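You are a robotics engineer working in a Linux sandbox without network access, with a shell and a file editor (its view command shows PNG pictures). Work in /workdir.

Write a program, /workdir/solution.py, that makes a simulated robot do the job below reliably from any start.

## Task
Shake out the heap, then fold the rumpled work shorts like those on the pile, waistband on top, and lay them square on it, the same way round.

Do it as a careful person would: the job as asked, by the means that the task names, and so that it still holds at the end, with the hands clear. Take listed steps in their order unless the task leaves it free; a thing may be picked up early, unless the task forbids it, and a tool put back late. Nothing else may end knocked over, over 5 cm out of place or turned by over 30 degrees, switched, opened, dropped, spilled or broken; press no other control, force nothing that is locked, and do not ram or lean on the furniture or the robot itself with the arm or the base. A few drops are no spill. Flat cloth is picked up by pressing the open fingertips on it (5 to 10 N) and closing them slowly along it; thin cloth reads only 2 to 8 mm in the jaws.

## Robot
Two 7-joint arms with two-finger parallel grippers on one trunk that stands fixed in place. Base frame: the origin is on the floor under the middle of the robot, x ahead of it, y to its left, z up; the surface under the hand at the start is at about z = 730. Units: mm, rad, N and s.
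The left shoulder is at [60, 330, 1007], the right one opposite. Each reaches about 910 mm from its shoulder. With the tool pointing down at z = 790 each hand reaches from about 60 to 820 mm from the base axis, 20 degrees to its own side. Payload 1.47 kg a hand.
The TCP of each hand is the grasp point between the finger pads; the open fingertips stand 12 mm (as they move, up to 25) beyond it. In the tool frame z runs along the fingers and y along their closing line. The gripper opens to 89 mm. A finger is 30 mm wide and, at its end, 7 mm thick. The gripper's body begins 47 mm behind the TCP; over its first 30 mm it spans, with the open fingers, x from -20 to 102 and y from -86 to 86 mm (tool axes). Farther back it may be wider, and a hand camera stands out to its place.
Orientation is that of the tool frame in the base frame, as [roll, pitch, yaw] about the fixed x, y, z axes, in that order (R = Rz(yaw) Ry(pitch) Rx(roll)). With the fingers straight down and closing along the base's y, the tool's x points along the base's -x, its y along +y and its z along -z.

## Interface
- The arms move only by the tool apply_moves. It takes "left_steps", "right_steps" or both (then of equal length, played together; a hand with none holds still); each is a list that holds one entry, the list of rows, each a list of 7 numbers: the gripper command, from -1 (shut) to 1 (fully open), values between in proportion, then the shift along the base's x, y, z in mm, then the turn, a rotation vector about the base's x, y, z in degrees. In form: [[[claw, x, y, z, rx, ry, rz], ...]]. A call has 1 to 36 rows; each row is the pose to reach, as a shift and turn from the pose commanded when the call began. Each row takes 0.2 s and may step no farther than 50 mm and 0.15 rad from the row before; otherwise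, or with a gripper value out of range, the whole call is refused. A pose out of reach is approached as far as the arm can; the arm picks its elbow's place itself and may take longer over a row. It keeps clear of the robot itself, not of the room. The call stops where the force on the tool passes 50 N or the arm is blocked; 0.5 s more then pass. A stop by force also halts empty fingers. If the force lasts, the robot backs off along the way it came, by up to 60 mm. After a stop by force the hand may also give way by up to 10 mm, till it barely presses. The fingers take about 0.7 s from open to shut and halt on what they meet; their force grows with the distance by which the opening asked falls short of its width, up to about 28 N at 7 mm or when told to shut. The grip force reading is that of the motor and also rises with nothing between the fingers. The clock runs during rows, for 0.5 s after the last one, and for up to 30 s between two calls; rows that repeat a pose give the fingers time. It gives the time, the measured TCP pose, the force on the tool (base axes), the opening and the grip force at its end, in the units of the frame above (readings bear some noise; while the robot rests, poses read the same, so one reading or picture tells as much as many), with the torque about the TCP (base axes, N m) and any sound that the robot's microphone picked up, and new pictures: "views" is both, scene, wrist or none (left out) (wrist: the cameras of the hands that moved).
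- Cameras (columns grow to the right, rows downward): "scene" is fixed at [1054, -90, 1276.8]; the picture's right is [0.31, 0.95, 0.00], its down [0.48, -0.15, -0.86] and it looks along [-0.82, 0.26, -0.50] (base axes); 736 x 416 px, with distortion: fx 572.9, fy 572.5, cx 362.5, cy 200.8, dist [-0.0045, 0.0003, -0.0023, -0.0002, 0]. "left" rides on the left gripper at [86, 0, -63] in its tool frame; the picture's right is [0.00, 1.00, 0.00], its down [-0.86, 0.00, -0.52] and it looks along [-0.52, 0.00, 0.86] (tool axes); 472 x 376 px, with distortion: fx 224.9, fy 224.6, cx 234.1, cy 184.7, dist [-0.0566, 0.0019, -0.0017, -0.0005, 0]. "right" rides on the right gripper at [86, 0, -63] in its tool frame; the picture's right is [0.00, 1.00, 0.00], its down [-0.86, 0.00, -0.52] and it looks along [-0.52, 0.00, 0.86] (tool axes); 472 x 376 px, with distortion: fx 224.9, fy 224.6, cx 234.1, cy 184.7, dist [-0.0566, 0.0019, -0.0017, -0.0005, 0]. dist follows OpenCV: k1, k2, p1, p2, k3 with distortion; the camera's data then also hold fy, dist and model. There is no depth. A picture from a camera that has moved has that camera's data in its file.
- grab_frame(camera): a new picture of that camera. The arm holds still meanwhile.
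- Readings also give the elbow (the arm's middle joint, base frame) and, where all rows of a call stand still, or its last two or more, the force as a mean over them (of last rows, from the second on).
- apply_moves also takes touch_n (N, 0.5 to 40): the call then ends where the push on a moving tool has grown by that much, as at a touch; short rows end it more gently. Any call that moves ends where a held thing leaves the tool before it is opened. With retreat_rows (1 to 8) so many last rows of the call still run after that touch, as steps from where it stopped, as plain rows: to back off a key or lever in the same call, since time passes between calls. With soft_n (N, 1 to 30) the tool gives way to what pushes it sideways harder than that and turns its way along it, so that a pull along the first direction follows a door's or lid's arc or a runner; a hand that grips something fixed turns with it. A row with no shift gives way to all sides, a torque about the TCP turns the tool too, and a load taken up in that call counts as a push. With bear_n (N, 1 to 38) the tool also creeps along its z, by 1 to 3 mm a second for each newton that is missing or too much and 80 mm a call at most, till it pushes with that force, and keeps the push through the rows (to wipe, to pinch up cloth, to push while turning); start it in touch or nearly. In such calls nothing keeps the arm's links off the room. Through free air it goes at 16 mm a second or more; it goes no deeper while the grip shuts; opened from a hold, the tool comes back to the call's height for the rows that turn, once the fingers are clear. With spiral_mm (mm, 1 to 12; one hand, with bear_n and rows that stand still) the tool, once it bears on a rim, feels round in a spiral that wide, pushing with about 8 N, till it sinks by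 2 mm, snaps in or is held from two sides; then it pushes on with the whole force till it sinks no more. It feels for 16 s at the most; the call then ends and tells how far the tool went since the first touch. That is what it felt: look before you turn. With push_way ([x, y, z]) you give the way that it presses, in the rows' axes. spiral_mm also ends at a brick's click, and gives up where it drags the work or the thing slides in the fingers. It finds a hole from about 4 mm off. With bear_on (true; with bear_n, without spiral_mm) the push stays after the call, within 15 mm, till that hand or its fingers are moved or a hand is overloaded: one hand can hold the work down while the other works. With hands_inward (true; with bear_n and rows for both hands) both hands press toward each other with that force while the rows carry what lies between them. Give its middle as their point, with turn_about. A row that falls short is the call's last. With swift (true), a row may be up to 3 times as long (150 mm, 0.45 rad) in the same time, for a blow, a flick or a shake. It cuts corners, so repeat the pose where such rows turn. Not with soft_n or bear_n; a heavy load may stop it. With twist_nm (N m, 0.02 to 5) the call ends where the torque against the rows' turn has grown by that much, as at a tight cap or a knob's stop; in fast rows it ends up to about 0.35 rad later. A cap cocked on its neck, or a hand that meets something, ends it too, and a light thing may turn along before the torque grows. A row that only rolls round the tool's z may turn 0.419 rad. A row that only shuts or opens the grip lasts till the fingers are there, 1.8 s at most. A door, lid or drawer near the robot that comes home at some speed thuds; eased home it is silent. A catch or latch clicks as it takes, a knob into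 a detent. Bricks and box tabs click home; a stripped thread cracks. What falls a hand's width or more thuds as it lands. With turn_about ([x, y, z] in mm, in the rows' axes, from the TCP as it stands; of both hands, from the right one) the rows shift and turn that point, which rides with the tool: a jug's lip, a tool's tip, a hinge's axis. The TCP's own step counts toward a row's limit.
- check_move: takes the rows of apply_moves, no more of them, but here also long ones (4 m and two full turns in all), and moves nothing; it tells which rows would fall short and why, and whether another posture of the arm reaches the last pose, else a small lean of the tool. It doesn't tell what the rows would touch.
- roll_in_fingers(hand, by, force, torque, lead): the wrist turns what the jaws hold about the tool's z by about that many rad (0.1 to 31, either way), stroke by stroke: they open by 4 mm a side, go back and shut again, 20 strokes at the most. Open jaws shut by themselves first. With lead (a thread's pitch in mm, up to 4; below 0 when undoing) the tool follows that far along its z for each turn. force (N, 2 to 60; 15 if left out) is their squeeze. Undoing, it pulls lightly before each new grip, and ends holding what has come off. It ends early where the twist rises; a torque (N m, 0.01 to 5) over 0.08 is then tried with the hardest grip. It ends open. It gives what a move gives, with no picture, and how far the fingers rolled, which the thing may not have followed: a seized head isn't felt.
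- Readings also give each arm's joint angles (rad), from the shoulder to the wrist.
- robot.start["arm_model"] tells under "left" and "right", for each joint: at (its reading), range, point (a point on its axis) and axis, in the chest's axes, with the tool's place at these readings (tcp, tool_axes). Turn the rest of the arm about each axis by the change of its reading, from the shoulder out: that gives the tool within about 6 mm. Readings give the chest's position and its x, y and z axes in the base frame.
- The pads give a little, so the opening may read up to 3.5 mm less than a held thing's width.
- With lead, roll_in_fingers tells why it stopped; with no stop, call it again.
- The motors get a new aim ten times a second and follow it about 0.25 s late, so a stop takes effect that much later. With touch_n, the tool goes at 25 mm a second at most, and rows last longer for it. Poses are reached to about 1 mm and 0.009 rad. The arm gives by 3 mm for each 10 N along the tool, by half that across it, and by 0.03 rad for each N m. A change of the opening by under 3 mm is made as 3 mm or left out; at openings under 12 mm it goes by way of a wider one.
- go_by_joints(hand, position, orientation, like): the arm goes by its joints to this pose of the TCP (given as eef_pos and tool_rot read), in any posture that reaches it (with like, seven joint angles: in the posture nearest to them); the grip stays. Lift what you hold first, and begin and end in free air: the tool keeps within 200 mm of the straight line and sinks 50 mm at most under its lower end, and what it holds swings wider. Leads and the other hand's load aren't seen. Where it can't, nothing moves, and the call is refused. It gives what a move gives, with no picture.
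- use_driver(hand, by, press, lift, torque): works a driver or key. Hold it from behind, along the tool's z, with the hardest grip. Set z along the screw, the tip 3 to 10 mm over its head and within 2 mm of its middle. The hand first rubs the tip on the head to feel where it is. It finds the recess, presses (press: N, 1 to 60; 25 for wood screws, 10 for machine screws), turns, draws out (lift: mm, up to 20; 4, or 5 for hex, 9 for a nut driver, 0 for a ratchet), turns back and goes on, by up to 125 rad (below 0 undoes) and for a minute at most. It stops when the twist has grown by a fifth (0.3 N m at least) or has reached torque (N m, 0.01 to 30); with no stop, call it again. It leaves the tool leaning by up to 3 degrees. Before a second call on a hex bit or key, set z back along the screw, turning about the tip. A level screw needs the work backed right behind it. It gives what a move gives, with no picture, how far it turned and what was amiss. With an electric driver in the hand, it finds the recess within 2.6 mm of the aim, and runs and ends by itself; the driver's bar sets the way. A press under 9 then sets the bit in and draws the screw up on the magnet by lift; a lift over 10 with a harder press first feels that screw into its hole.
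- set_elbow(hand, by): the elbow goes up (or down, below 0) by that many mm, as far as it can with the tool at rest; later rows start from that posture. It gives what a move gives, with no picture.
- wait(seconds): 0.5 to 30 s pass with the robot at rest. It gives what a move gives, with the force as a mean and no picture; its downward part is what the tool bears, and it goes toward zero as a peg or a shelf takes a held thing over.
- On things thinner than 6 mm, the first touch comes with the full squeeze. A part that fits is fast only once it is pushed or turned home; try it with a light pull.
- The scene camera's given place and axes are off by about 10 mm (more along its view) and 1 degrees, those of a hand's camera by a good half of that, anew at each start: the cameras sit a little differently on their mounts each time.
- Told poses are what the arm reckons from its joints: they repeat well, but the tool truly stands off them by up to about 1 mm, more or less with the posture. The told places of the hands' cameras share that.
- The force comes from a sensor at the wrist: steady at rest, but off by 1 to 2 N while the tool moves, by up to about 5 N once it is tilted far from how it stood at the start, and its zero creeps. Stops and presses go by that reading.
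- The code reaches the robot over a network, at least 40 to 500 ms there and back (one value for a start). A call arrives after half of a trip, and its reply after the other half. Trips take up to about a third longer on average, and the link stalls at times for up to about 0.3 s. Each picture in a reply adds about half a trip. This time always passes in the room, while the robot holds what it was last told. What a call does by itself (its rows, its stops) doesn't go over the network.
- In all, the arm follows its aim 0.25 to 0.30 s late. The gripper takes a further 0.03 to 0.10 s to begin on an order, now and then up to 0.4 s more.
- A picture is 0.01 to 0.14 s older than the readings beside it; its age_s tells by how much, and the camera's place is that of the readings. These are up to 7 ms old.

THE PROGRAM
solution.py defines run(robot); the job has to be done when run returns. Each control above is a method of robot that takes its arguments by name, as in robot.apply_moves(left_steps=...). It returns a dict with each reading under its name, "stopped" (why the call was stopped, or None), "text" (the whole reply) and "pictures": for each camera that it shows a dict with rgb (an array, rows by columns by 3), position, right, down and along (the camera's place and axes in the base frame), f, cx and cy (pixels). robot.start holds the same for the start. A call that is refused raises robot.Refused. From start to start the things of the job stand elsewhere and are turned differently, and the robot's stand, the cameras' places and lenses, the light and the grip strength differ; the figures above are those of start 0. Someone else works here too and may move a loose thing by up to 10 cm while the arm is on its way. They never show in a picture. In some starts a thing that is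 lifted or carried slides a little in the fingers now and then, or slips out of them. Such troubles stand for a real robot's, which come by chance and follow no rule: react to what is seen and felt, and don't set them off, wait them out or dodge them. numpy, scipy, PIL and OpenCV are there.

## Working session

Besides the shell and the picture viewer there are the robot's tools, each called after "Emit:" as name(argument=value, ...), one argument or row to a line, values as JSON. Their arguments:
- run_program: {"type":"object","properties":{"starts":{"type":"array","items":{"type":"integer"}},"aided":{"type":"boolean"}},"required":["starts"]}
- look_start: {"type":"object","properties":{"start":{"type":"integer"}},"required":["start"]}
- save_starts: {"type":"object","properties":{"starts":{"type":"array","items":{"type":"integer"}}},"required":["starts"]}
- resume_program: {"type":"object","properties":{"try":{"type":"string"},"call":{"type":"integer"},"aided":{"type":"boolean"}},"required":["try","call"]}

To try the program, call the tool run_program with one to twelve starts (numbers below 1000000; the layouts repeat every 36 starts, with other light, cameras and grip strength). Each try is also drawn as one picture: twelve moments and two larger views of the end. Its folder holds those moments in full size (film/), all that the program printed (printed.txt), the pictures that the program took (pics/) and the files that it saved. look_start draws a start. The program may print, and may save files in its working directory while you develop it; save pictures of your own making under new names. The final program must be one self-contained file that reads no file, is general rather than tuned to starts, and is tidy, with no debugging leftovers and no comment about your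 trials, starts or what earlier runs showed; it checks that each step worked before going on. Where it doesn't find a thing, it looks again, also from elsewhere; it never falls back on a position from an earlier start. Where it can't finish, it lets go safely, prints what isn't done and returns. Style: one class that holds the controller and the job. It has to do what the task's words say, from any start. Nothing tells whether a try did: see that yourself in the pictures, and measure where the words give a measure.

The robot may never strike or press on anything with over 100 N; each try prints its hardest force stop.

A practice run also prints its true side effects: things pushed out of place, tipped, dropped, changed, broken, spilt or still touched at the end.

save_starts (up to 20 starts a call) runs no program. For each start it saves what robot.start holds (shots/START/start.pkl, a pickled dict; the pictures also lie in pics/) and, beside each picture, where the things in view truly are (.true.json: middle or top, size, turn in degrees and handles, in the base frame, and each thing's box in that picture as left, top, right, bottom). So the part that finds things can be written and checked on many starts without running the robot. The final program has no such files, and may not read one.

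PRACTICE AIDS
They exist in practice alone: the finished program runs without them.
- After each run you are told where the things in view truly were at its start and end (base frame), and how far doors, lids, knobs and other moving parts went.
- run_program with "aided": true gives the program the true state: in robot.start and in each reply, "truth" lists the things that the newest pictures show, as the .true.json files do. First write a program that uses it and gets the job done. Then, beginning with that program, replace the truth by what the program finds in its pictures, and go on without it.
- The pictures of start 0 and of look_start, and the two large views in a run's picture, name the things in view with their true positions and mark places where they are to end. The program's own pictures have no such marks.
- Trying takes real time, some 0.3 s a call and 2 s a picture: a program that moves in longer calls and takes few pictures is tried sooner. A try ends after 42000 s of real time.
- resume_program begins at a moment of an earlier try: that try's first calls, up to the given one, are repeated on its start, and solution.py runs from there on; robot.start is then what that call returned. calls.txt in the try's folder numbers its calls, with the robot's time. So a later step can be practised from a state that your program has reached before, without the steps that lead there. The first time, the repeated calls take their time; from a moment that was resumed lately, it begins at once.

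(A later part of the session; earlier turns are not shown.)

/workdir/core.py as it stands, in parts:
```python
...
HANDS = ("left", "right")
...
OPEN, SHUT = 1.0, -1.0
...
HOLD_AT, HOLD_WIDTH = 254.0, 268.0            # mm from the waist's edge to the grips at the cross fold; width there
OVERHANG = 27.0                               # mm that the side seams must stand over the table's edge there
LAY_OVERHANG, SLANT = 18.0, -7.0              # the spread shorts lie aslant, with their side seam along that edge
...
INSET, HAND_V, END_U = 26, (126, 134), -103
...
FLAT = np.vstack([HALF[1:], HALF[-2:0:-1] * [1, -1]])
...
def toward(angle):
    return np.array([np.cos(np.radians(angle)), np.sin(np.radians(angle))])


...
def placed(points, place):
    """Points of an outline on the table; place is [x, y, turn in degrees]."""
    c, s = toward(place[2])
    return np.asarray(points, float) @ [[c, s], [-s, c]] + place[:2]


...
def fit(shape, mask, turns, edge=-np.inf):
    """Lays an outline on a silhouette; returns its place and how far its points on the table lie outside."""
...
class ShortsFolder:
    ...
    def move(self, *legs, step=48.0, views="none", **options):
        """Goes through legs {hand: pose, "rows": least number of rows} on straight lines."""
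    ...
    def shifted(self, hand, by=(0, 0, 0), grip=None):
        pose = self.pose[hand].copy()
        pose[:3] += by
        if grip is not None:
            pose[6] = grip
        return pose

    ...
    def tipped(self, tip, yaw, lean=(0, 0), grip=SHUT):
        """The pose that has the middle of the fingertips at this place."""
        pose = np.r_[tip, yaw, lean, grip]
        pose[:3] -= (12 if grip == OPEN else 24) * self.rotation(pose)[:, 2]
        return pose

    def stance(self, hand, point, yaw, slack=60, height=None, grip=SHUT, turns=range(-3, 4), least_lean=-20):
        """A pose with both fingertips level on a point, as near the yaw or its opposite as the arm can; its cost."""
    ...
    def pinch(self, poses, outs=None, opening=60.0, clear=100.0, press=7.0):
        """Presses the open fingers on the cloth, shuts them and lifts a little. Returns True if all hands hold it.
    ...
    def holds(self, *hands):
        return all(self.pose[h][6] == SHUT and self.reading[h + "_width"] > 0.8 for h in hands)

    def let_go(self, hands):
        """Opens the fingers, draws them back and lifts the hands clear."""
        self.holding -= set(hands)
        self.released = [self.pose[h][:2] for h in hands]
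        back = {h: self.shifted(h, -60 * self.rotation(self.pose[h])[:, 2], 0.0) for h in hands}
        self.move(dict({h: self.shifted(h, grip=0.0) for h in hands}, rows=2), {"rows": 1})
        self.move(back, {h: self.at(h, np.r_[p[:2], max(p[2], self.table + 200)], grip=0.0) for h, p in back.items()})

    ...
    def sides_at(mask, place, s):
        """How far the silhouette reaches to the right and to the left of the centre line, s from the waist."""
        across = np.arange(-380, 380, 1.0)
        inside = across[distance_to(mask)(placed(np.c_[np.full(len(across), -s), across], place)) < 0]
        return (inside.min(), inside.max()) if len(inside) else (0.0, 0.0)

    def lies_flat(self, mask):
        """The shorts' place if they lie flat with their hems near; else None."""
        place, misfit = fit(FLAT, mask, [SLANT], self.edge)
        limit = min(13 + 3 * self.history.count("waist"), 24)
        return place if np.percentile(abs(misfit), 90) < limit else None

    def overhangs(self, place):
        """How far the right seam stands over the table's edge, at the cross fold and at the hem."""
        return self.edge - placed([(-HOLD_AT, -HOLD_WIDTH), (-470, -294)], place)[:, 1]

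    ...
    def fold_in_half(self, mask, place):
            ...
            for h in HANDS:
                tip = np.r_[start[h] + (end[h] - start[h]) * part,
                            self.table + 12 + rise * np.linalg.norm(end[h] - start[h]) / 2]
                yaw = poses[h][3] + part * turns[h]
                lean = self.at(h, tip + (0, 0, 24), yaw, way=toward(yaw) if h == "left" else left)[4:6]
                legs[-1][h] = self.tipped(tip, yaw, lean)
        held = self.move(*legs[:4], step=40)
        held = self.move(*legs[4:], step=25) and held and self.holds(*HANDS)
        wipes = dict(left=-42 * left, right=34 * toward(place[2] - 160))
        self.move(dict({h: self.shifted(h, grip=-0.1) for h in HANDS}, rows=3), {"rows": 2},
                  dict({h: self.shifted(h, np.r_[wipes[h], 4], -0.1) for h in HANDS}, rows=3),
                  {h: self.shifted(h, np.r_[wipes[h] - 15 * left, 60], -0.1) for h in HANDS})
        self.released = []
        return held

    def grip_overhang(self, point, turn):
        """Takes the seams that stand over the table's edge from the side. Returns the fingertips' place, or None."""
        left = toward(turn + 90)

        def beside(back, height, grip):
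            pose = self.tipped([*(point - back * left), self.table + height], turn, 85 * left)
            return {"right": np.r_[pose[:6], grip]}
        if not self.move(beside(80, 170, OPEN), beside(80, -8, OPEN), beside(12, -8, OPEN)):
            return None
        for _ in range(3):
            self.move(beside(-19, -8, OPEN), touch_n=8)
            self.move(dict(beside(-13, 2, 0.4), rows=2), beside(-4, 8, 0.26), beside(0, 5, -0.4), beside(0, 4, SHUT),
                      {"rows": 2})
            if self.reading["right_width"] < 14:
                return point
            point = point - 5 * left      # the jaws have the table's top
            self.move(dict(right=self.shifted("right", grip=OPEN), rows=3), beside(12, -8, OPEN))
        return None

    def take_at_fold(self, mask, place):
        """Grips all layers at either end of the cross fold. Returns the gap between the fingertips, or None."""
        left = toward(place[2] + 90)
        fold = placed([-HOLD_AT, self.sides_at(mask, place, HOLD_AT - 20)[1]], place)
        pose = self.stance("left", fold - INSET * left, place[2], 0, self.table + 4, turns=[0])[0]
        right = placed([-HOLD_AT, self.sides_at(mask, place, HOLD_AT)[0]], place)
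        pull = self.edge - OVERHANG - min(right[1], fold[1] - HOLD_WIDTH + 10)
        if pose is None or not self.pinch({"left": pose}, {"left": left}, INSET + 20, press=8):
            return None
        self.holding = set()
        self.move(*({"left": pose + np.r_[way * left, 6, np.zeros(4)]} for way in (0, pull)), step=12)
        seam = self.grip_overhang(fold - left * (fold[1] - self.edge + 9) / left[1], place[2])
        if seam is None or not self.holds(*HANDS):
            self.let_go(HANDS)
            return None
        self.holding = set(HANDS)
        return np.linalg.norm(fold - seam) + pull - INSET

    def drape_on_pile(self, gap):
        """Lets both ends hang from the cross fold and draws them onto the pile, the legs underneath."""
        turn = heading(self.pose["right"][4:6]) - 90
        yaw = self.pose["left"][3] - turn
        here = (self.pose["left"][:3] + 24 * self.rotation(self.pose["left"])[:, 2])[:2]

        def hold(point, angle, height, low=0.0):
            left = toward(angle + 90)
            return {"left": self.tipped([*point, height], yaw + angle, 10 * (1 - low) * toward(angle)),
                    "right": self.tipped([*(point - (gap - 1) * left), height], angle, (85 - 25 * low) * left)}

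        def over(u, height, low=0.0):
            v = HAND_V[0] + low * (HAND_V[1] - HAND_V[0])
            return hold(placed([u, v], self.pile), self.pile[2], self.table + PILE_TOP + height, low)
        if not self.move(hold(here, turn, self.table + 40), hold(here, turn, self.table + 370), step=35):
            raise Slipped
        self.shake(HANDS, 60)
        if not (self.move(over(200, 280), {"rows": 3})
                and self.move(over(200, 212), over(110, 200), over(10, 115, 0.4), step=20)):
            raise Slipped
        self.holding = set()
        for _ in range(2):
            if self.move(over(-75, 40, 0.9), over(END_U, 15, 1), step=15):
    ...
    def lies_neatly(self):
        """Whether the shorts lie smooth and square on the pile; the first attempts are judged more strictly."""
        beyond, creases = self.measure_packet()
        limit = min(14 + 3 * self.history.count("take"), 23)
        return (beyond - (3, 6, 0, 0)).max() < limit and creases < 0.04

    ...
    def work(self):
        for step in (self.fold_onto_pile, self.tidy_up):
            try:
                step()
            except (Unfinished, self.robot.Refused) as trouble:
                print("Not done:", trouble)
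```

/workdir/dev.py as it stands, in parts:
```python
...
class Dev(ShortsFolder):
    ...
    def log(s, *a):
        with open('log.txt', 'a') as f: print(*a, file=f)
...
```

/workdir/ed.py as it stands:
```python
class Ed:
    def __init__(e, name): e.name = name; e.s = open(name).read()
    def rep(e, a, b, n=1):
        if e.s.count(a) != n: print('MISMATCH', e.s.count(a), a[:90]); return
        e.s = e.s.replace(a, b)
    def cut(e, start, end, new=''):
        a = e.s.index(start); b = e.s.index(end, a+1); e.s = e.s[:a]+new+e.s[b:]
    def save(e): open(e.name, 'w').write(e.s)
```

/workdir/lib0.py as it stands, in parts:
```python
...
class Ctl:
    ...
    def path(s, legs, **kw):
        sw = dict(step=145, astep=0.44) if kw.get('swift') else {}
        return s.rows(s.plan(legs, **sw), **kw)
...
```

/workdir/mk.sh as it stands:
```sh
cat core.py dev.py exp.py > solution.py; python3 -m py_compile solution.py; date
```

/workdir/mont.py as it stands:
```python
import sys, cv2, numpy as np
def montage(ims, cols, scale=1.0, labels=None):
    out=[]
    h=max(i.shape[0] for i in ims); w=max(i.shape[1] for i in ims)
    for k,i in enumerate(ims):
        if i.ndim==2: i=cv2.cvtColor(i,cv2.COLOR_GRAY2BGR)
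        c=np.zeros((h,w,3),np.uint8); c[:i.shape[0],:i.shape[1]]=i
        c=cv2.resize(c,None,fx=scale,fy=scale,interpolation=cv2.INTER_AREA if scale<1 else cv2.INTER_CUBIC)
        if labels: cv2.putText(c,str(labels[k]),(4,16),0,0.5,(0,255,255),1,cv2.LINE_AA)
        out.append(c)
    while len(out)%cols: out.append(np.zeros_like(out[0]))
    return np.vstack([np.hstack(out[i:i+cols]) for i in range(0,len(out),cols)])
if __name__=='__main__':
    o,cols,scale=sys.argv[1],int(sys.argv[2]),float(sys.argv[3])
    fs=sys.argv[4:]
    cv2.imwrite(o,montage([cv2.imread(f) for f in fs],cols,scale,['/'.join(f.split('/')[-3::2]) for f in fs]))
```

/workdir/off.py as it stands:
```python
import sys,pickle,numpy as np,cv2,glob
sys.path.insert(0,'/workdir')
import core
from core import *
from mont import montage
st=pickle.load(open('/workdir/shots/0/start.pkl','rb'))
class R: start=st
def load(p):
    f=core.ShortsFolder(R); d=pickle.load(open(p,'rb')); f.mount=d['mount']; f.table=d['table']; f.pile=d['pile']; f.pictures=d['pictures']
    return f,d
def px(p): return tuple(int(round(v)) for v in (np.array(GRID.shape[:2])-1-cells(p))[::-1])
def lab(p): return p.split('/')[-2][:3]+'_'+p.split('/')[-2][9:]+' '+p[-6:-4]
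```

```bash
cd /workdir; grep -v "true" runs/027_start65/log.txt | cut -c1-330
```

```text
#1 apply  t1.5 r5 l[463, 399, 1079] F[0.2, 0.2, -0.4] w88.7/0 e258 q[0.8, 0.2, 2.8] r[461, -181, 1080] F[-0.4, 0.2, -0.2] w88.7/0 e-324 q[0.1, 0.0, -2.8]
#2 apply  t7.0 r20 l[480, 480, 1099] F[0.0, 0.0, -0.2] w88.7/0 e327 q[0.3, 0.0, -0.4] r[480, -260, 1050] F[-0.6, 0.6, -0.2] w88.7/0 e-318 q[0.2, 0.0, 0.1]
== 026_start64/top_04 157
#3 apply  t8.0 r4 l[480, 480, 1100] F[0.0, -0.3, 0.0] w88.7/0 e327 q[0.3, 0.0, -0.4] r[480, -260, 1050] F[-0.6, 0.7, -0.2] w88.7/0 e-318 q[0.2, 0.0, 0.1]
#4 apply  t11.2 r11 l[347, 175, 1153] F[0.0, -0.3, -0.5] w88.7/0 e211 q[0.6, 0.5, -0.0]
#5 apply  t17.1 r22 l[649, 348, 854] F[-0.1, -0.2, -0.1] w42.0/0 e373 q[0.3, -0.2, -0.4] r[315, 466, 856] F[-0.4, 0.6, -0.1] w42.0/0 e-62 q[0.0, -0.7, 0.8]
#6 apply  t19.5 r9 l[648, 348, 766] F[-0.1, -0.1, 0.1] w42.0/0 e379 q[0.3, -0.3, -0.4] r[314, 466, 767] F[-0.3, 0.7, -0.1] w42.0/0 e-47 q[-0.1, -0.7, 0.9]
#7 apply  t20.8 r5 l[648, 349, 779] F[0.2, 0.0, -0.1] w0.0/18 e377 q[0.3, -0.3, -0.4] r[315, 465, 781] F[-0.2, 0.8, 0.2] w0.0/17 e-50 q[-0.0, -0.7, 0.9]
#8 apply  t26.3 r24 l[599, 55, 885] F[0.1, 0.2, 0.0] w0.0/18 e277 q[0.4, -0.2, 0.6] r[255, 74, 930] F[-0.5, 0.6, -0.3] w0.0/16 e-290 q[0.3, 0.0, 1.9]
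#9 apply  t29.2 r11 l[583, -43, 766] F[0.0, -0.3, 0.3] w0.0/18 e217 q[0.3, -0.3, 1.0] r[234, -51, 764] F[-0.3, 0.2, -0.2] w0.0/17 e-233 q[0.3, -0.2, 2.7]
#10 apply  t33.6 r14 l[572, -99, 826] F[-0.2, 0.1, 0.3] w40.0/0 e193 q[0.3, -0.3, 1.0] r[197, -72, 824] F[-0.6, 0.4, 0.0] w40.0/0 e-286 q[0.3, -0.1, 2.7]
#11 apply  t35.0 r5 l[572, -99, 880] F[0.1, 0.2, -0.2] w40.0/0 e195 q[0.3, -0.2, 1.0] r[197, -72, 880] F[-0.6, 0.3, -0.1] w40.0/0 e-320 q[0.3, 0.0, 2.5]
#12 apply  t38.5 r11 r[480, -260, 1050] F[-0.5, 0.6, -0.2] w88.7/0 e-357 q[-0.5, -0.1, 0.2]
#13 go_by {'hand': 'right'} t40.1 r5 r[479, -259, 1050] F[-0.6, 0.9, -0.1] w88.7/0 e-331 q[-0.0, -0.0, 0.2]
== 026_start37/top_06 172
#14 apply  t43.8 r17 l[480, 480, 1100] F[-0.1, -0.1, 0.2] w88.7/0 e340 q[-0.1, -0.0, -0.3] r[480, -261, 1050] F[-0.2, 0.4, -0.6] w88.7/0 e-331 q[-0.0, -0.0, 0.2]
#15 apply  t46.2 r9 l[345, 174, 1153] F[0.2, -0.3, -0.7] w88.7/0 e306 q[0.3, 0.3, 0.2]
#16 apply  t51.3 r19 l[649, 342, 853] F[-0.1, -0.1, -0.3] w42.3/0 e351 q[0.2, -0.1, -0.4] r[324, 424, 857] F[-0.3, 0.4, 0.0] w41.7/0 e-87 q[0.4, -0.4, 0.0]
#17 apply  t53.6 r9 l[649, 341, 767] F[0.4, 0.2, -0.2] w42.3/0 e357 q[0.2, -0.2, -0.4] r[324, 425, 770] F[-0.4, 0.5, -0.3] w41.7/0 e-73 q[0.3, -0.4, 0.1]
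#18 apply  t56.1 r9 l[649, 341, 779] F[0.2, 0.1, 0.2] w0.0/13 e356 q[0.2, -0.1, -0.4] r[324, 424, 782] F[-0.5, 0.6, -0.2] w0.0/16 e-74 q[0.3, -0.4, 0.1]
#19 apply  t61.5 r17 l[621, 46, 886] F[0.1, -0.2, -0.1] w0.0/13 e265 q[0.3, -0.2, 0.7] r[289, 43, 925] F[-0.6, 0.9, 0.2] w0.0/16 e-298 q[0.1, 0.0, 1.8]
#20 apply  t64.4 r10 l[612, -54, 766] F[0.3, 0.2, 0.0] w0.0/13 e201 q[0.3, -0.3, 1.0] r[278, -79, 763] F[-0.8, -0.1, -0.3] w0.0/16 e-236 q[0.1, -0.3, 2.6]
#21 apply  t67.9 r11 l[606, -110, 825] F[0.0, -0.3, -0.7] w40.0/0 e170 q[0.3, -0.2, 1.0] r[243, -103, 824] F[-0.2, 0.2, 0.0] w40.0/0 e-296 q[0.1, -0.2, 2.6]
#22 apply  t69.5 r5 l[606, -110, 879] F[0.2, -0.5, -0.1] w40.0/0 e191 q[0.3, -0.2, 1.0] r[244, -102, 880] F[-0.9, 0.0, -0.7] w40.0/0 e-324 q[0.0, 0.0, 2.3]
#23 apply  t72.9 r13 r[481, -261, 1051] F[-0.4, 0.6, -0.5] w88.4/0 e-360 q[-0.5, -0.1, 0.3]
#24 go_by {'hand': 'right'} t74.6 r7 r[480, -260, 1050] F[-0.6, 0.5, -0.2] w88.4/0 e-330 q[0.0, 0.0, 0.2]
== 026_start62/top_04 172
#25 apply  t78.3 r16 l[479, 480, 1100] F[0.3, -0.1, 0.0] w88.7/0 e339 q[-0.1, -0.0, -0.3] r[480, -260, 1050] F[-0.5, 0.3, -0.2] w88.4/0 e-330 q[-0.0, 0.0, 0.2]
#26 apply  t80.9 r9 l[345, 173, 1154] F[0.1, -0.3, -0.2] w88.7/0 e302 q[0.3, 0.3, 0.2]
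#27 apply  t86.0 r20 l[649, 348, 853] F[-0.2, 0.2, 0.1] w41.7/0 e354 q[0.2, -0.1, -0.5] r[321, 460, 856] F[-0.1, 0.7, 0.0] w41.7/0 e-73 q[0.3, -0.4, 0.1]
#28 apply  t87.5 r7 l[649, 347, 765] F[0.0, -0.1, -0.2] w41.7/0 e356 q[0.1, -0.1, -0.4] r[321, 461, 768] F[-0.3, 0.4, -0.5] w41.7/0 e-59 q[0.2, -0.4, 0.1]
#29 apply  t89.2 r8 l[649, 348, 779] F[-0.3, -0.2, -0.3] w0.0/18 e357 q[0.2, -0.1, -0.4] r[321, 461, 781] F[-0.6, 0.7, -0.4] w0.0/16 e-61 q[0.2, -0.4, 0.1]
#30 apply  t95.0 r24 l[608, 54, 884] F[0.2, -0.2, -0.1] w0.0/18 e279 q[0.4, -0.3, 0.7] r[267, 62, 934] F[-0.6, 0.8, 0.0] w0.0/16 e-296 q[0.1, 0.0, 1.8]
#31 apply  t98.1 r13 l[594, -43, 766] F[0.3, -0.1, 0.2] w0.0/18 e221 q[0.4, -0.3, 1.0] r[249, -66, 764] F[-0.3, 0.8, -0.2] w0.0/16 e-228 q[0.1, -0.2, 2.6]
#32 apply  t101.8 r10 l[586, -100, 826] F[0.2, -0.1, 0.5] w40.0/0 e193 q[0.4, -0.3, 1.0] r[214, -88, 824] F[-0.6, 0.6, -0.5] w40.0/0 e-287 q[0.1, -0.2, 2.6]
#33 apply  t103.2 r4 l[586, -99, 881] F[-0.1, 0.2, -0.3] w40.0/0 e194 q[0.4, -0.3, 1.0] r[213, -87, 880] F[-1.0, 0.3, -0.1] w40.0/0 e-322 q[0.1, 0.0, 2.4]
#34 apply  t106.8 r11 r[480, -260, 1050] F[-0.2, 0.5, -0.3] w88.7/0 e-371 q[-0.7, -0.1, 0.3]
#35 go_by {'hand': 'right'} t108.8 r6 r[480, -260, 1050] F[-0.5, 0.6, -0.3] w88.7/0 e-332 q[-0.0, -0.0, 0.2]
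== 026_start69/top_05 145
#36 apply  t112.4 r12 l[480, 480, 1100] F[0.2, -0.4, 0.0] w88.7/0 e337 q[0.0, 0.0, -0.3] r[480, -260, 1050] F[-0.7, 0.9, -0.5] w88.7/0 e-332 q[-0.0, -0.0, 0.2]
#37 apply  t114.9 r7 l[345, 173, 1153] F[-0.4, 0.1, -0.5] w88.7/0 e287 q[0.4, 0.3, 0.2]
#38 apply  t119.9 r19 l[638, 341, 854] F[0.2, 0.0, 0.5] w42.0/0 e340 q[0.1, -0.0, -0.5] r[301, 442, 857] F[-0.2, 1.0, -0.4] w41.7/0 e-62 q[0.0, -0.5, 0.8]
#39 apply  t121.4 r7 l[637, 341, 765] F[0.2, 0.1, 0.0] w42.0/0 e341 q[0.1, -0.0, -0.4] r[300, 441, 768] F[-1.0, 0.7, -1.2] w41.7/0 e-48 q[-0.0, -0.5, 0.9]
#40 apply  t123.1 r8 l[638, 341, 779] F[-0.1, -0.3, 0.0] w0.0/18 e341 q[0.1, -0.0, -0.4] r[300, 441, 781] F[-0.5, 0.8, -0.4] w0.0/18 e-50 q[0.0, -0.5, 0.9]
#41 apply  t129.3 r28 l[608, 56, 881] F[0.0, -0.2, -0.1] w0.0/18 e268 q[0.3, -0.2, 0.6] r[267, 53, 926] F[-0.4, 0.7, -0.4] w0.0/17 e-299 q[0.1, 0.0, 1.9]
#42 apply  t132.2 r13 l[598, -39, 766] F[-0.2, -0.1, -0.4] w0.0/18 e208 q[0.2, -0.2, 1.0] r[254, -70, 764] F[-0.4, 0.6, -0.3] w0.0/17 e-233 q[0.1, -0.3, 2.7]
#43 apply  t136.6 r18 l[592, -96, 825] F[0.1, 0.0, 0.0] w40.0/0 e184 q[0.2, -0.2, 1.0] r[220, -93, 824] F[-0.4, 0.8, -0.3] w40.0/0 e-290 q[0.2, -0.2, 2.6]
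#44 apply  t137.9 r5 l[592, -96, 879] F[-0.1, 0.1, -0.2] w40.0/0 e192 q[0.2, -0.2, 1.0] r[221, -93, 880] F[-0.7, 0.6, -0.6] w40.0/0 e-322 q[0.1, 0.0, 2.4]
#45 apply  t141.5 r14 r[481, -260, 1051] F[-0.1, 0.0, -0.8] w88.7/0 e-360 q[-0.5, -0.1, 0.3]
#46 go_by {'hand': 'right'} t143.2 r6 r[480, -260, 1049] F[-0.3, 0.5, -0.3] w88.7/0 e-330 q[-0.0, -0.0, 0.2]
```

```bash
cd /workdir; grep -B3 -A2 -i "stopped in\|hardest" runs/026_start39/log.txt runs/026_start42/log.txt | grep -v " true" | grep -i -B3 -A2 "force on\|passed\|50 N" | cut -c1-380 | head -40; grep -l "put down\|pinch failed\|REFUSED" runs/026_*/log.txt; grep -h "stopped" runs/026_*/log.txt | grep -v touch_n | cut -c1-400 | head
```

```text
runs/026_start39/log.txt-#16 apply  t46.6 r10 l[321, 41, 780] F[-0.1, 0.0, 0.3] w0.0/22 e283 q[0.6, -0.2, 1.0]
runs/026_start39/log.txt:#17 apply {'touch_n': 4} t49.8 r9 l[321, 41, 754] F[-0.2, 0.2, 0.6] w0.0/23 e277 q[0.6, -0.3, 1.1] stopped in row 12 (left hand): the force on the tool changed by as much as was asked; the commanded pose now lies on the row's line, as far along as the tool got
runs/026_start39/log.txt-#18 apply  t52.1 r7 l[320, 40, 924] F[-0.1, 0.2, 0.0] w0.0/22 e307 q[0.6, 0.2, 0.7]
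--
runs/026_start39/log.txt-#64 apply  t187.8 r128 l[557, 333, 1325] F[-0.5, -0.4, -1.7] w3.5/8 e327 q[-1.0, 0.0, -0.8] r[558, 27, 1326] F[0.1, 0.2, -1.6] w3.3/9 e-288 q[0.6, -0.2, -0.1]
runs/026_start39/log.txt:#65 apply {'touch_n': 2.5} t189.8 r49 l[557, 356, 1324] F[-0.7, -1.4, -1.5] w3.5/8 e329 q[-1.1, 0.1, -0.9] r[558, 4, 1327] F[-0.3, 0.9, -1.0] w3.3/8 e-297 q[0.6, -0.1, -0.2] stopped in row 1 (right hand): the force on the tool changed by as much as was asked; the commanded pose now lies on the row's line, as far along as the tool got
runs/026_start39/log.txt-#66 apply  t190.8 r23 l[557, 353, 1325] F[-0.7, -0.1, -1.5] w3.5/8 e329 q[-1.1, 0.1, -0.9] r[558, 6, 1326] F[-0.1, 0.3, -1.4] w3.3/8 e-295 q[0.6, -0.1, -0.2]
--
runs/026_start39/log.txt-#121 apply {'touch_n': 8} t333.6 r93 r[432, -92, 727] F[-0.1, -0.3, -0.9] w88.4/0 e-314 q[-0.1, 1.8, -1.6]
runs/026_start39/log.txt:#122 apply  t335.5 r57 r[429, -105, 726] F[0.1, -0.8, -0.9] w26.4/0 e-317 q[-0.1, 1.8, -1.6] stopped in row 6 (right hand): the force on the tool passed its limit at 56 N (the readings are from after the stop); the commanded pose is now the measured one
runs/026_start39/log.txt-#123 apply  t337.6 r75 r[427, -126, 725] F[-0.2, -0.1, -0.5] w88.9/0 e-329 q[-0.1, 1.7, -1.6]
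--
runs/026_start42/log.txt-#17 apply  t44.5 r8 l[319, 40, 780] F[0.4, -0.4, 0.2] w0.0/22 e283 q[0.6, -0.2, 1.0]
runs/026_start42/log.txt:#18 apply {'touch_n': 4} t47.6 r9 l[319, 39, 754] F[0.3, -0.1, 0.9] w0.0/22 e275 q[0.5, -0.3, 1.0] stopped in row 12 (left hand): the force on the tool changed by as much as was asked; the commanded pose now lies on the row's line, as far along as the tool got
runs/026_start42/log.txt-#19 apply  t49.1 r5 l[320, 39, 925] F[0.2, -0.2, 0.3] w0.0/21 e309 q[0.6, 0.2, 0.7]
--
runs/026_start42/log.txt-#64 apply  t170.7 r140 l[558, 393, 1325] F[0.6, -0.4, -0.4] w4.3/28 e337 q[-0.2, -0.0, 1.2] r[558, -37, 1326] F[-0.6, 0.3, -1.2] w7.8/23 e-295 q[0.3, -0.0, -1.8]
runs/026_start42/log.txt:#65 apply {'touch_n': 2.5} t174.3 r101 l[558, 456, 1325] F[1.0, -2.6, -0.8] w4.3/28 e345 q[-0.3, 0.1, 1.1] r[559, -100, 1326] F[-0.9, 2.4, -1.0] w7.8/23 e-311 q[0.2, 0.1, -2.0] stopped in row 2 (left hand): the force on the tool changed by as much as was asked; the commanded pose now lies on the row's line, as far along as the tool got
runs/026_start42/log.txt-#66 apply  t175.2 r22 l[558, 453, 1325] F[0.9, -2.4, -1.1] w4.3/28 e345 q[-0.2, 0.1, 1.1] r[558, -97, 1327] F[-0.9, 2.0, -0.9] w7.8/23 e-310 q[0.2, 0.1, -2.0]
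--
--
runs/026_start42/log.txt-#80 apply {'bear_n': np.float64(7.08353179220373)} t213.0 r52 l[283, 504, 758] F[-0.4, 0.9, 6.9] w3.7/27 e367 q[-0.6, 0.6, 0.7] r[703, 58, 759] F[-0.7, 0.6, 7.7] w4.0/28 e-177 q[0.1, -0.3, 1.0]
--
runs/026_start42/log.txt-#97 apply  t257.3 r109 l[556, 332, 1323] F[0.7, 0.0, -1.4] w4.0/8 e329 q[-0.1, 0.0, -0.8] r[558, 28, 1323] F[-0.3, 0.0, -0.7] w4.3/4 e-277 q[0.0, -0.0, -0.2]
runs/026_start42/log.txt:#98 apply {'touch_n': 2.5} t259.1 r41 l[557, 350, 1322] F[0.7, -0.9, -1.3] w4.3/8 e333 q[-0.1, 0.0, -0.8] r[557, 11, 1323] F[-0.6, 0.9, -1.0] w4.3/4 e-286 q[0.0, 0.0, -0.2] stopped in row 1 (right hand): the force on the tool changed by as much as was asked; the commanded pose now lies on the row's line, as far along as the tool got
runs/026_start42/log.txt-#99 apply  t260.8 r42 l[556, 347, 1323] F[0.8, -0.2, -1.3] w4.3/8 e331 q[-0.1, 0.0, -0.8] r[557, 13, 1323] F[-0.5, 0.2, -1.0] w4.3/4 e-285 q[0.0, 0.0, -0.2]
--
runs/026_start42/log.txt-#152 apply {'touch_n': 8} t395.6 r47 r[448, -90, 726] F[-0.4, -0.4, -0.5] w88.3/0 e-287 q[-0.2, 1.8, -1.5]
runs/026_start42/log.txt:#153 apply  t397.4 r36 r[445, -103, 726] F[-0.3, -0.9, -0.4] w27.3/0 e-287 q[-0.2, 1.8, -1.5] stopped in row 6 (right hand): the force on the tool passed its limit at 56 N (the readings are from after the stop); the commanded pose is now the measured one
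runs/026_start42/log.txt-#154 apply  t399.5 r44 r[447, -126, 724] F[-0.5, 0.1, -0.2] w88.7/0 e-300 q[-0.2, 1.7, -1.5]
--
runs/026_start42/log.txt-#180 apply  t475.6 r15 l[249, 537, 796] F[1.1, 0.1, 0.0] w88.3/0 e328 q[-2.0, -1.4, -0.7]
runs/026_start42/log.txt:#181 apply {'touch_n': 5} t478.5 r7 l[250, 537, 750] F[1.2, 0.3, 0.8] w88.3/0 e378 q[-2.3, -1.8, -0.4] stopped in row 1 (left hand): the force on the tool changed by as much as was asked; the commanded pose now lies on the row's line, as far along as the tool got
runs/026_start42/log.txt-#182 apply  t481.8 r53 l[389, 510, 750] F[1.0, 0.6, 1.4] w88.7/0 e579 q[-1.8, -1.9, 0.9]
#122 apply  t335.5 r57 r[429, -105, 726] F[0.1, -0.8, -0.9] w26.4/0 e-317 q[-0.1, 1.8, -1.6] stopped in row 6 (right hand): the force on the tool passed its limit at 56 N (the readings are from after the stop); the commanded pose is now the measured one
#79 apply {'bear_n': np.float64(7.08353179220373)} t210.9 r28 l[282, 503, 757] F[0.5, 0.5, -0.3] w47.7/0 e367 q[-0.6, 0.6, 0.6] r[701, 57, 758] F[-1.2, -0.2, 2.2] w47.1/0 e-177 q[0.1, -0.4, 1.0] stopped in row 1 (left hand): the held thing left the tool; the commanded pose is now the measured one
#153 apply  t397.4 r36 r[445, -103, 726] F[-0.3, -0.9, -0.4] w27.3/0 e-287 q[-0.2, 1.8, -1.5] stopped in row 6 (right hand): the force on the tool passed its limit at 56 N (the readings are from after the stop); the commanded pose is now the measured one
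```

```bash
cd /workdir; for d in runs/026_*; do echo $d; grep -A40 "== sides" $d/log.txt | grep -v " true" | sed '/== took/,$d' | tail -n +9 | sed 's/ q\[[^]]*\]//g; s/ e-\?[0-9]*//g' | cut -c1-130 | grep " r\["; done; cat tmp/grip.py; grep -h -o "edge[^ ]*" runs/026_start39/log.txt | head -1; python3 - <<'E'
import pickle,glob
for d in sorted(glob.glob('/workdir/runs/026_*')):
    s=pickle.load(open(sorted(glob.glob(d+'/state_*.pkl'),key=lambda p:int(p.split('_')[-1][:-4]))[-1],'rb')); print(d[-2:],s['edge'],round(s['table'],1))
E
```

```text
runs/026_start37
#150 apply  t394.4 r133 r[454, -126, 725] F[3.4, 2.2, -0.4] w88.9/0
#151 apply {'touch_n': 8} t396.4 r55 r[457, -94, 725] F[3.1, 2.2, -0.5] w88.9/0
#152 apply  t398.7 r57 r[455, -113, 737] F[3.5, 1.7, -0.4] w2.5/29
runs/026_start38
#115 apply  t330.2 r161 r[436, -122, 726] F[-0.1, -1.6, 0.2] w88.5/0
#116 apply {'touch_n': 8} t333.6 r105 r[440, -92, 726] F[0.1, -1.4, 0.0] w88.5/0
#117 apply  t336.2 r92 r[437, -111, 738] F[0.3, -0.9, -0.2] w2.5/28
runs/026_start39
#120 apply  t330.7 r140 r[427, -121, 727] F[-0.3, -0.3, -0.6] w88.4/0
#121 apply {'touch_n': 8} t333.6 r93 r[432, -92, 727] F[-0.1, -0.3, -0.9] w88.4/0
#122 apply  t335.5 r57 r[429, -105, 726] F[0.1, -0.8, -0.9] w26.4/0 stopped in row 6 (right hand): the force on the tool passed it
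#123 apply  t337.6 r75 r[427, -126, 725] F[-0.2, -0.1, -0.5] w88.9/0
#124 apply {'touch_n': 8} t339.8 r72 r[432, -96, 724] F[0.0, -0.2, -0.8] w88.9/0
#125 apply  t342.1 r86 r[429, -114, 736] F[0.0, -0.2, -0.7] w2.4/28
runs/026_start40
#134 apply  t361.1 r126 r[450, -121, 725] F[0.6, -0.5, 0.1] w88.8/0
#135 apply {'touch_n': 8} t363.2 r70 r[454, -90, 725] F[0.1, 0.1, 0.1] w88.8/0
#136 apply  t365.4 r75 r[452, -109, 736] F[0.3, -0.2, -0.1] w2.4/22
runs/026_start41
runs/026_start42
#151 apply  t393.5 r94 r[444, -121, 725] F[-0.6, -0.4, -0.1] w88.3/0
#152 apply {'touch_n': 8} t395.6 r47 r[448, -90, 726] F[-0.4, -0.4, -0.5] w88.3/0
#153 apply  t397.4 r36 r[445, -103, 726] F[-0.3, -0.9, -0.4] w27.3/0 stopped in row 6 (right hand): the force on the tool passed i
#154 apply  t399.5 r44 r[447, -126, 724] F[-0.5, 0.1, -0.2] w88.7/0
#155 apply {'touch_n': 8} t401.6 r41 r[450, -95, 723] F[-0.1, -0.3, -0.5] w88.7/0
#156 apply  t403.8 r63 r[448, -114, 736] F[-0.3, -0.1, -0.2] w1.9/28
runs/026_start62
#121 apply  t344.5 r170 r[424, -122, 726] F[-0.2, 0.2, 0.3] w88.8/0
#122 apply {'touch_n': 8} t346.8 r71 r[429, -90, 727] F[-0.4, 0.4, 0.3] w88.8/0
#123 apply  t349.2 r84 r[427, -109, 738] F[-0.3, 0.4, 0.1] w2.3/28
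runs/026_start64
#127 apply  t334.1 r174 r[407, -120, 719] F[-3.6, -3.1, 5.7] w88.7/0
#128 apply {'touch_n': 8} t336.1 r67 r[413, -91, 718] F[-3.7, -3.6, 5.5] w88.7/0
#129 apply  t338.3 r80 r[410, -109, 734] F[-3.6, -2.4, 11.3] w3.2/28
runs/026_start65
runs/026_start66
#118 apply  t293.6 r167 r[450, -122, 725] F[-0.5, 0.5, -0.2] w88.8/0
#119 apply {'touch_n': 8} t295.7 r88 r[452, -91, 725] F[-0.4, 0.2, -0.3] w88.8/0
#120 apply  t297.7 r89 r[451, -110, 737] F[-0.2, 0.6, 0.2] w4.1/28
runs/026_start68
#122 apply  t311.1 r178 r[436, -123, 725] F[0.0, 0.0, -0.3] w88.9/0
#123 apply {'touch_n': 8} t313.2 r64 r[439, -92, 725] F[0.2, 0.7, -0.1] w88.9/0
#124 apply  t315.4 r64 r[437, -111, 737] F[0.0, 0.4, 0.0] w2.3/26
runs/026_start69
#138 apply  t357.1 r138 r[440, -123, 725] F[0.5, 0.1, -0.7] w88.8/0
#139 apply {'touch_n': 8} t359.0 r67 r[443, -91, 725] F[0.2, 0.1, 0.0] w88.8/0
#140 apply  t361.1 r73 r[441, -110, 737] F[0.2, 0.6, -0.1] w2.5/28
# grip.py RUN cam idx... : pictures of the take/drape sequence (idx from the last both-hand drape picture)
import sys,glob,json,cv2,numpy as np
sys.path.insert(0,'/workdir')
from mont import montage
run,cam=sys.argv[1:3]; idx=[int(i) for i in sys.argv[3].split(',')]
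ims=[];lb=[]
for s in sys.argv[4:]:
    d='runs/%s_start%s/pics/'%(run,s)
    fs=sorted(glob.glob(d+'*_right.json'))
    low=[int(f.split('/')[-1][:3]) for f in fs if json.load(open(f))['position'][1]<-150 and json.load(open(f))['position'][2]<800]
    n=low[0]
    for i in idx:
        im=cv2.imread(d+'%03d_%s.png'%(n+i,cam))
        if im is None: im=np.zeros((376,472,3),np.uint8)
        if cam=='scene': im=im[40:,60:680]
        ims.append(np.clip(im*1.3,0,255).astype(np.uint8)); lb.append('%s %d'%(s,n+i))
cv2.imwrite('tmp/a.png',montage(ims,len(idx),min(1,1600/len(idx)/ims[0].shape[1]),lb))
37 -81.0 730.3
38 -79.0 731.2
39 -78.0 730.4
40 -76.0 730.5
41 -79.0 730.5
42 -77.0 730.2
62 -78.0 730.6
64 -77.0 730.7
65 -76.0 730.3
66 -77.0 730.7
68 -79.0 730.3
69 -78.0 730.3
```

```bash
cd /workdir; cat > tmp/e3.py <<'E'
import sys; sys.path.insert(0,'/workdir')
from ed import Ed
e=Ed('core.py')
e.rep("right=34 * toward(place[2] - 160))", "right=30 * toward(place[2] - 155))")
e.cut("    def grip_overhang(", "    def drape_on_pile(", '''    def take_at_fold(self, mask, place):
        """Grips all layers at either end of the cross fold. Returns the gap between the fingertips, or None.

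        The left hand pinches the centre fold; the right one takes the seams over the table's edge from the side."""
        left = toward(place[2] + 90)
        fold = placed([-HOLD_AT, self.sides_at(mask, place, HOLD_AT - 20)[1]], place)
        pose = self.stance("left", fold - INSET * left, place[2], 0, self.table + 4, turns=[0])[0]
        right = placed([-HOLD_AT, self.sides_at(mask, place, HOLD_AT)[0]], place)
        pull = self.edge - OVERHANG - min(right[1], fold[1] - HOLD_WIDTH + 10)
        seam = fold - left * (fold[1] - self.edge + 9) / left[1]

        def slid(way):
            return {"left": pose + np.r_[way * left, 6, np.zeros(4)]}

        def beside(back, height, grip):
            lying = self.tipped([*(seam - back * left), self.table + height], place[2], 85 * left)
            return {"right": np.r_[lying[:6], grip]}
        if pose is None or not self.pinch({"left": pose}, {"left": left}, INSET + 20, press=8):
            return None
        self.holding = set()
        self.move(slid(0), slid(pull), step=12)
        arrived = self.move(beside(80, 170, OPEN), beside(80, -8, OPEN), beside(12, -8, OPEN))
        for attempt in range(4 * arrived):
            self.move(beside(-19, -8, OPEN), touch_n=8)
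            self.move(dict(beside(-13, 2, 0.4), rows=2), beside(-3, 8, 0.26), {"rows": 2}, beside(0, 5, -0.4),
                      beside(0, 4, SHUT), {"rows": 2})
            width = self.reading["right_width"]
            if self.holds(*HANDS) and (2.85 if attempt < 2 else 0) < width < 14:
                self.holding = set(HANDS)
                return np.linalg.norm(fold - seam) + pull - INSET
            if width >= 14:     # the jaws have the table's top
                seam = seam - 5 * left
            else:               # the jaws have one leg at the most
                pull -= 14
            self.move(dict(right=self.shifted("right", grip=OPEN), rows=3), beside(12, -8, OPEN))
            self.move(slid(pull), step=7)
        self.let_go(HANDS)
        return None

''')
e.rep("""        return place if np.percentile(abs(misfit), 90) < limit else None""",
"""        right, left = self.sides_at(mask, place, 150)
        return place if np.percentile(abs(misfit), 90) < limit and left - right > 477 - 1.4 * limit else None""")
e.rep("limit = min(14 + 3 * self.history.count(\"take\"), 23)", "limit = min(17 + 3 * self.history.count(\"take\"), 23)")
e.save()
E
python3 tmp/e3.py
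cat > tmp/t2.py <<'E'
import sys; sys.path.insert(0,'/workdir')
from off import *
for p in sorted(glob.glob('runs/02[356]_*/top_*.pkl')):
    f,d=load(p)
    if d['mask'] is None or not d['truth'] or d['truth']['lies_open']<0.8: continue
    m=d['mask']; f.edge=-78.; pl,mi=fit(FLAT,m,[SLANT],f.edge); r,l=f.sides_at(m,pl,150)
    if np.percentile(abs(mi),90)<24: print(lab(p),d['tag'],d['truth']['lies_open'],round(np.percentile(abs(mi),90)),r,l,l-r,f.overhangs(pl).round())
E
python3 tmp/t2.py
```

```text
023_0 05 fold 0.93 9 -234.0 238.0 472.0 [10. 33.]
023_16 05 tips 0.83 17 -188.0 238.0 426.0 [23. 46.]
023_16 07 waist 0.82 18 -198.0 243.0 441.0 [15. 41.]
023_16 08 fold 0.87 9 -219.0 242.0 461.0 [27. 49.]
023_17 08 waist 0.93 5 -233.0 240.0 473.0 [ 2. 26.]
023_17 09 waist 0.94 6 -233.0 240.0 473.0 [ 4. 23.]
023_18 05 waist 0.94 8 -235.0 243.0 478.0 [ 9. 33.]
023_18 06 fold 0.93 9 -238.0 243.0 481.0 [23. 51.]
023_23 05 turn 0.94 5 -240.0 242.0 482.0 [16. 35.]
023_23 08 fold 0.93 4 -240.0 241.0 481.0 [21. 47.]
023_24 06 fold 0.9 9 -235.0 241.0 476.0 [37. 72.]
023_27 06 fold 0.91 7 -232.0 238.0 470.0 [30. 59.]
023_8 05 fold 0.92 9 -238.0 241.0 479.0 [24. 53.]
023_9 05 waist 0.94 7 -235.0 240.0 475.0 [11. 44.]
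023_9 06 waist 0.96 8 -234.0 242.0 476.0 [-4. 16.]
023_9 07 waist 0.96 7 -237.0 241.0 478.0 [ 3. 18.]
023_9 08 fold 0.94 8 -241.0 240.0 481.0 [23. 49.]
025_0 05 fold 0.94 7 -239.0 240.0 479.0 [17. 17.]
025_10 04 fold 0.95 8 -237.0 234.0 471.0 [17. 32.]
025_15 07 fold 0.94 4 -238.0 238.0 476.0 [18. 21.]
025_16 06 fold 0.91 5 -232.0 235.0 467.0 [38. 50.]
025_17 05 fold 0.96 4 -236.0 234.0 470.0 [10. 23.]
025_18 08 fold 0.94 4 -235.0 238.0 473.0 [24. 26.]
025_23 04 fold 0.94 3 -236.0 238.0 474.0 [27. 29.]
025_27 06 fold 0.94 4 -240.0 236.0 476.0 [15. 30.]
026_37 06 fold 0.92 8 -240.0 241.0 481.0 [32. 38.]
026_38 04 fold 0.96 5 -239.0 236.0 475.0 [18. 14.]
026_39 04 fold 0.95 4 -245.0 236.0 481.0 [16.  8.]
026_40 05 fold 0.94 4 -235.0 236.0 471.0 [22. 25.]
026_42 06 fold 0.94 6 -235.0 235.0 470.0 [21. 22.]
026_62 04 fold 0.96 4 -235.0 234.0 469.0 [15. 10.]
026_64 04 fold 0.96 5 -240.0 236.0 476.0 [ 9. -1.]
026_65 06 tips 0.86 9 -200.0 236.0 436.0 [54. 71.]
026_65 08 end 0.86 9 -213.0 239.0 452.0 [55. 59.]
026_66 04 fold 0.94 6 -235.0 235.0 470.0 [26. 29.]
026_68 04 fold 0.96 4 -240.0 234.0 474.0 [17. 10.]
026_69 05 fold 0.93 6 -235.0 236.0 471.0 [23. 26.]
```

```bash
cd /workdir; sed -i 's/left - right > 477 - 1.4 \* limit/left - right > 478 - limit/' core.py; cp core.py tmp/core028.py
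cat > exp.py <<'E'

STARTS = [43, 47, 48, 49, 50, 56, 57, 58, 61, 67, 70, 71]
def run(robot):
    global TAB_WAY, TAB_SHORT
    n = STARTS.index(int(os.getcwd().split('start')[-1])) if 'dry' not in os.getcwd() else 0
    TAB_WAY, TAB_SHORT = (157, 172)[n % 2], (-6, 8)[n // 2 % 2]
    s = Dev(robot)
    s.redo_limit = 370
    s.redo_until = 370 if n % 3 else 0
    s.log('== variant', TAB_WAY, TAB_SHORT)
    s.work()
    print(' '.join(s.history), '| real', round(time.time()-s.robot.t0))
E
sh mk.sh; python3 tmp/dry.py 025_start23 026_start64; grep -h "saved draped" runs/026_*/log.txt | wc -l; for d in runs/026_*; do grep -B1 "saved draped" $d/log.txt | grep -o " t[0-9.]* " ; done
```

```text
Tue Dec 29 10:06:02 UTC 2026
['begun', 'one', 'tips', 'tips', 'waist', 'halved', 'take'] 125 275
Not done: the shorts could not be folded neatly
['begun', 'one', 'tips', 'tips', 'waist', 'halved', 'take', 'one', 'tips', 'tips', 'tips', 'one'] 203 441
['begun', 'one', 'tips', 'tips', 'missed', 'waist', 'missed', 'halved', 'take'] 124 265
['begun', 'one', 'tips', 'tips', 'band', 'halved', 'take'] 124 269
10
```

```bash
cd /workdir; sed -i 's/370/385/g' exp.py; sh mk.sh
```

```text
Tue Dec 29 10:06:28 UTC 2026
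```

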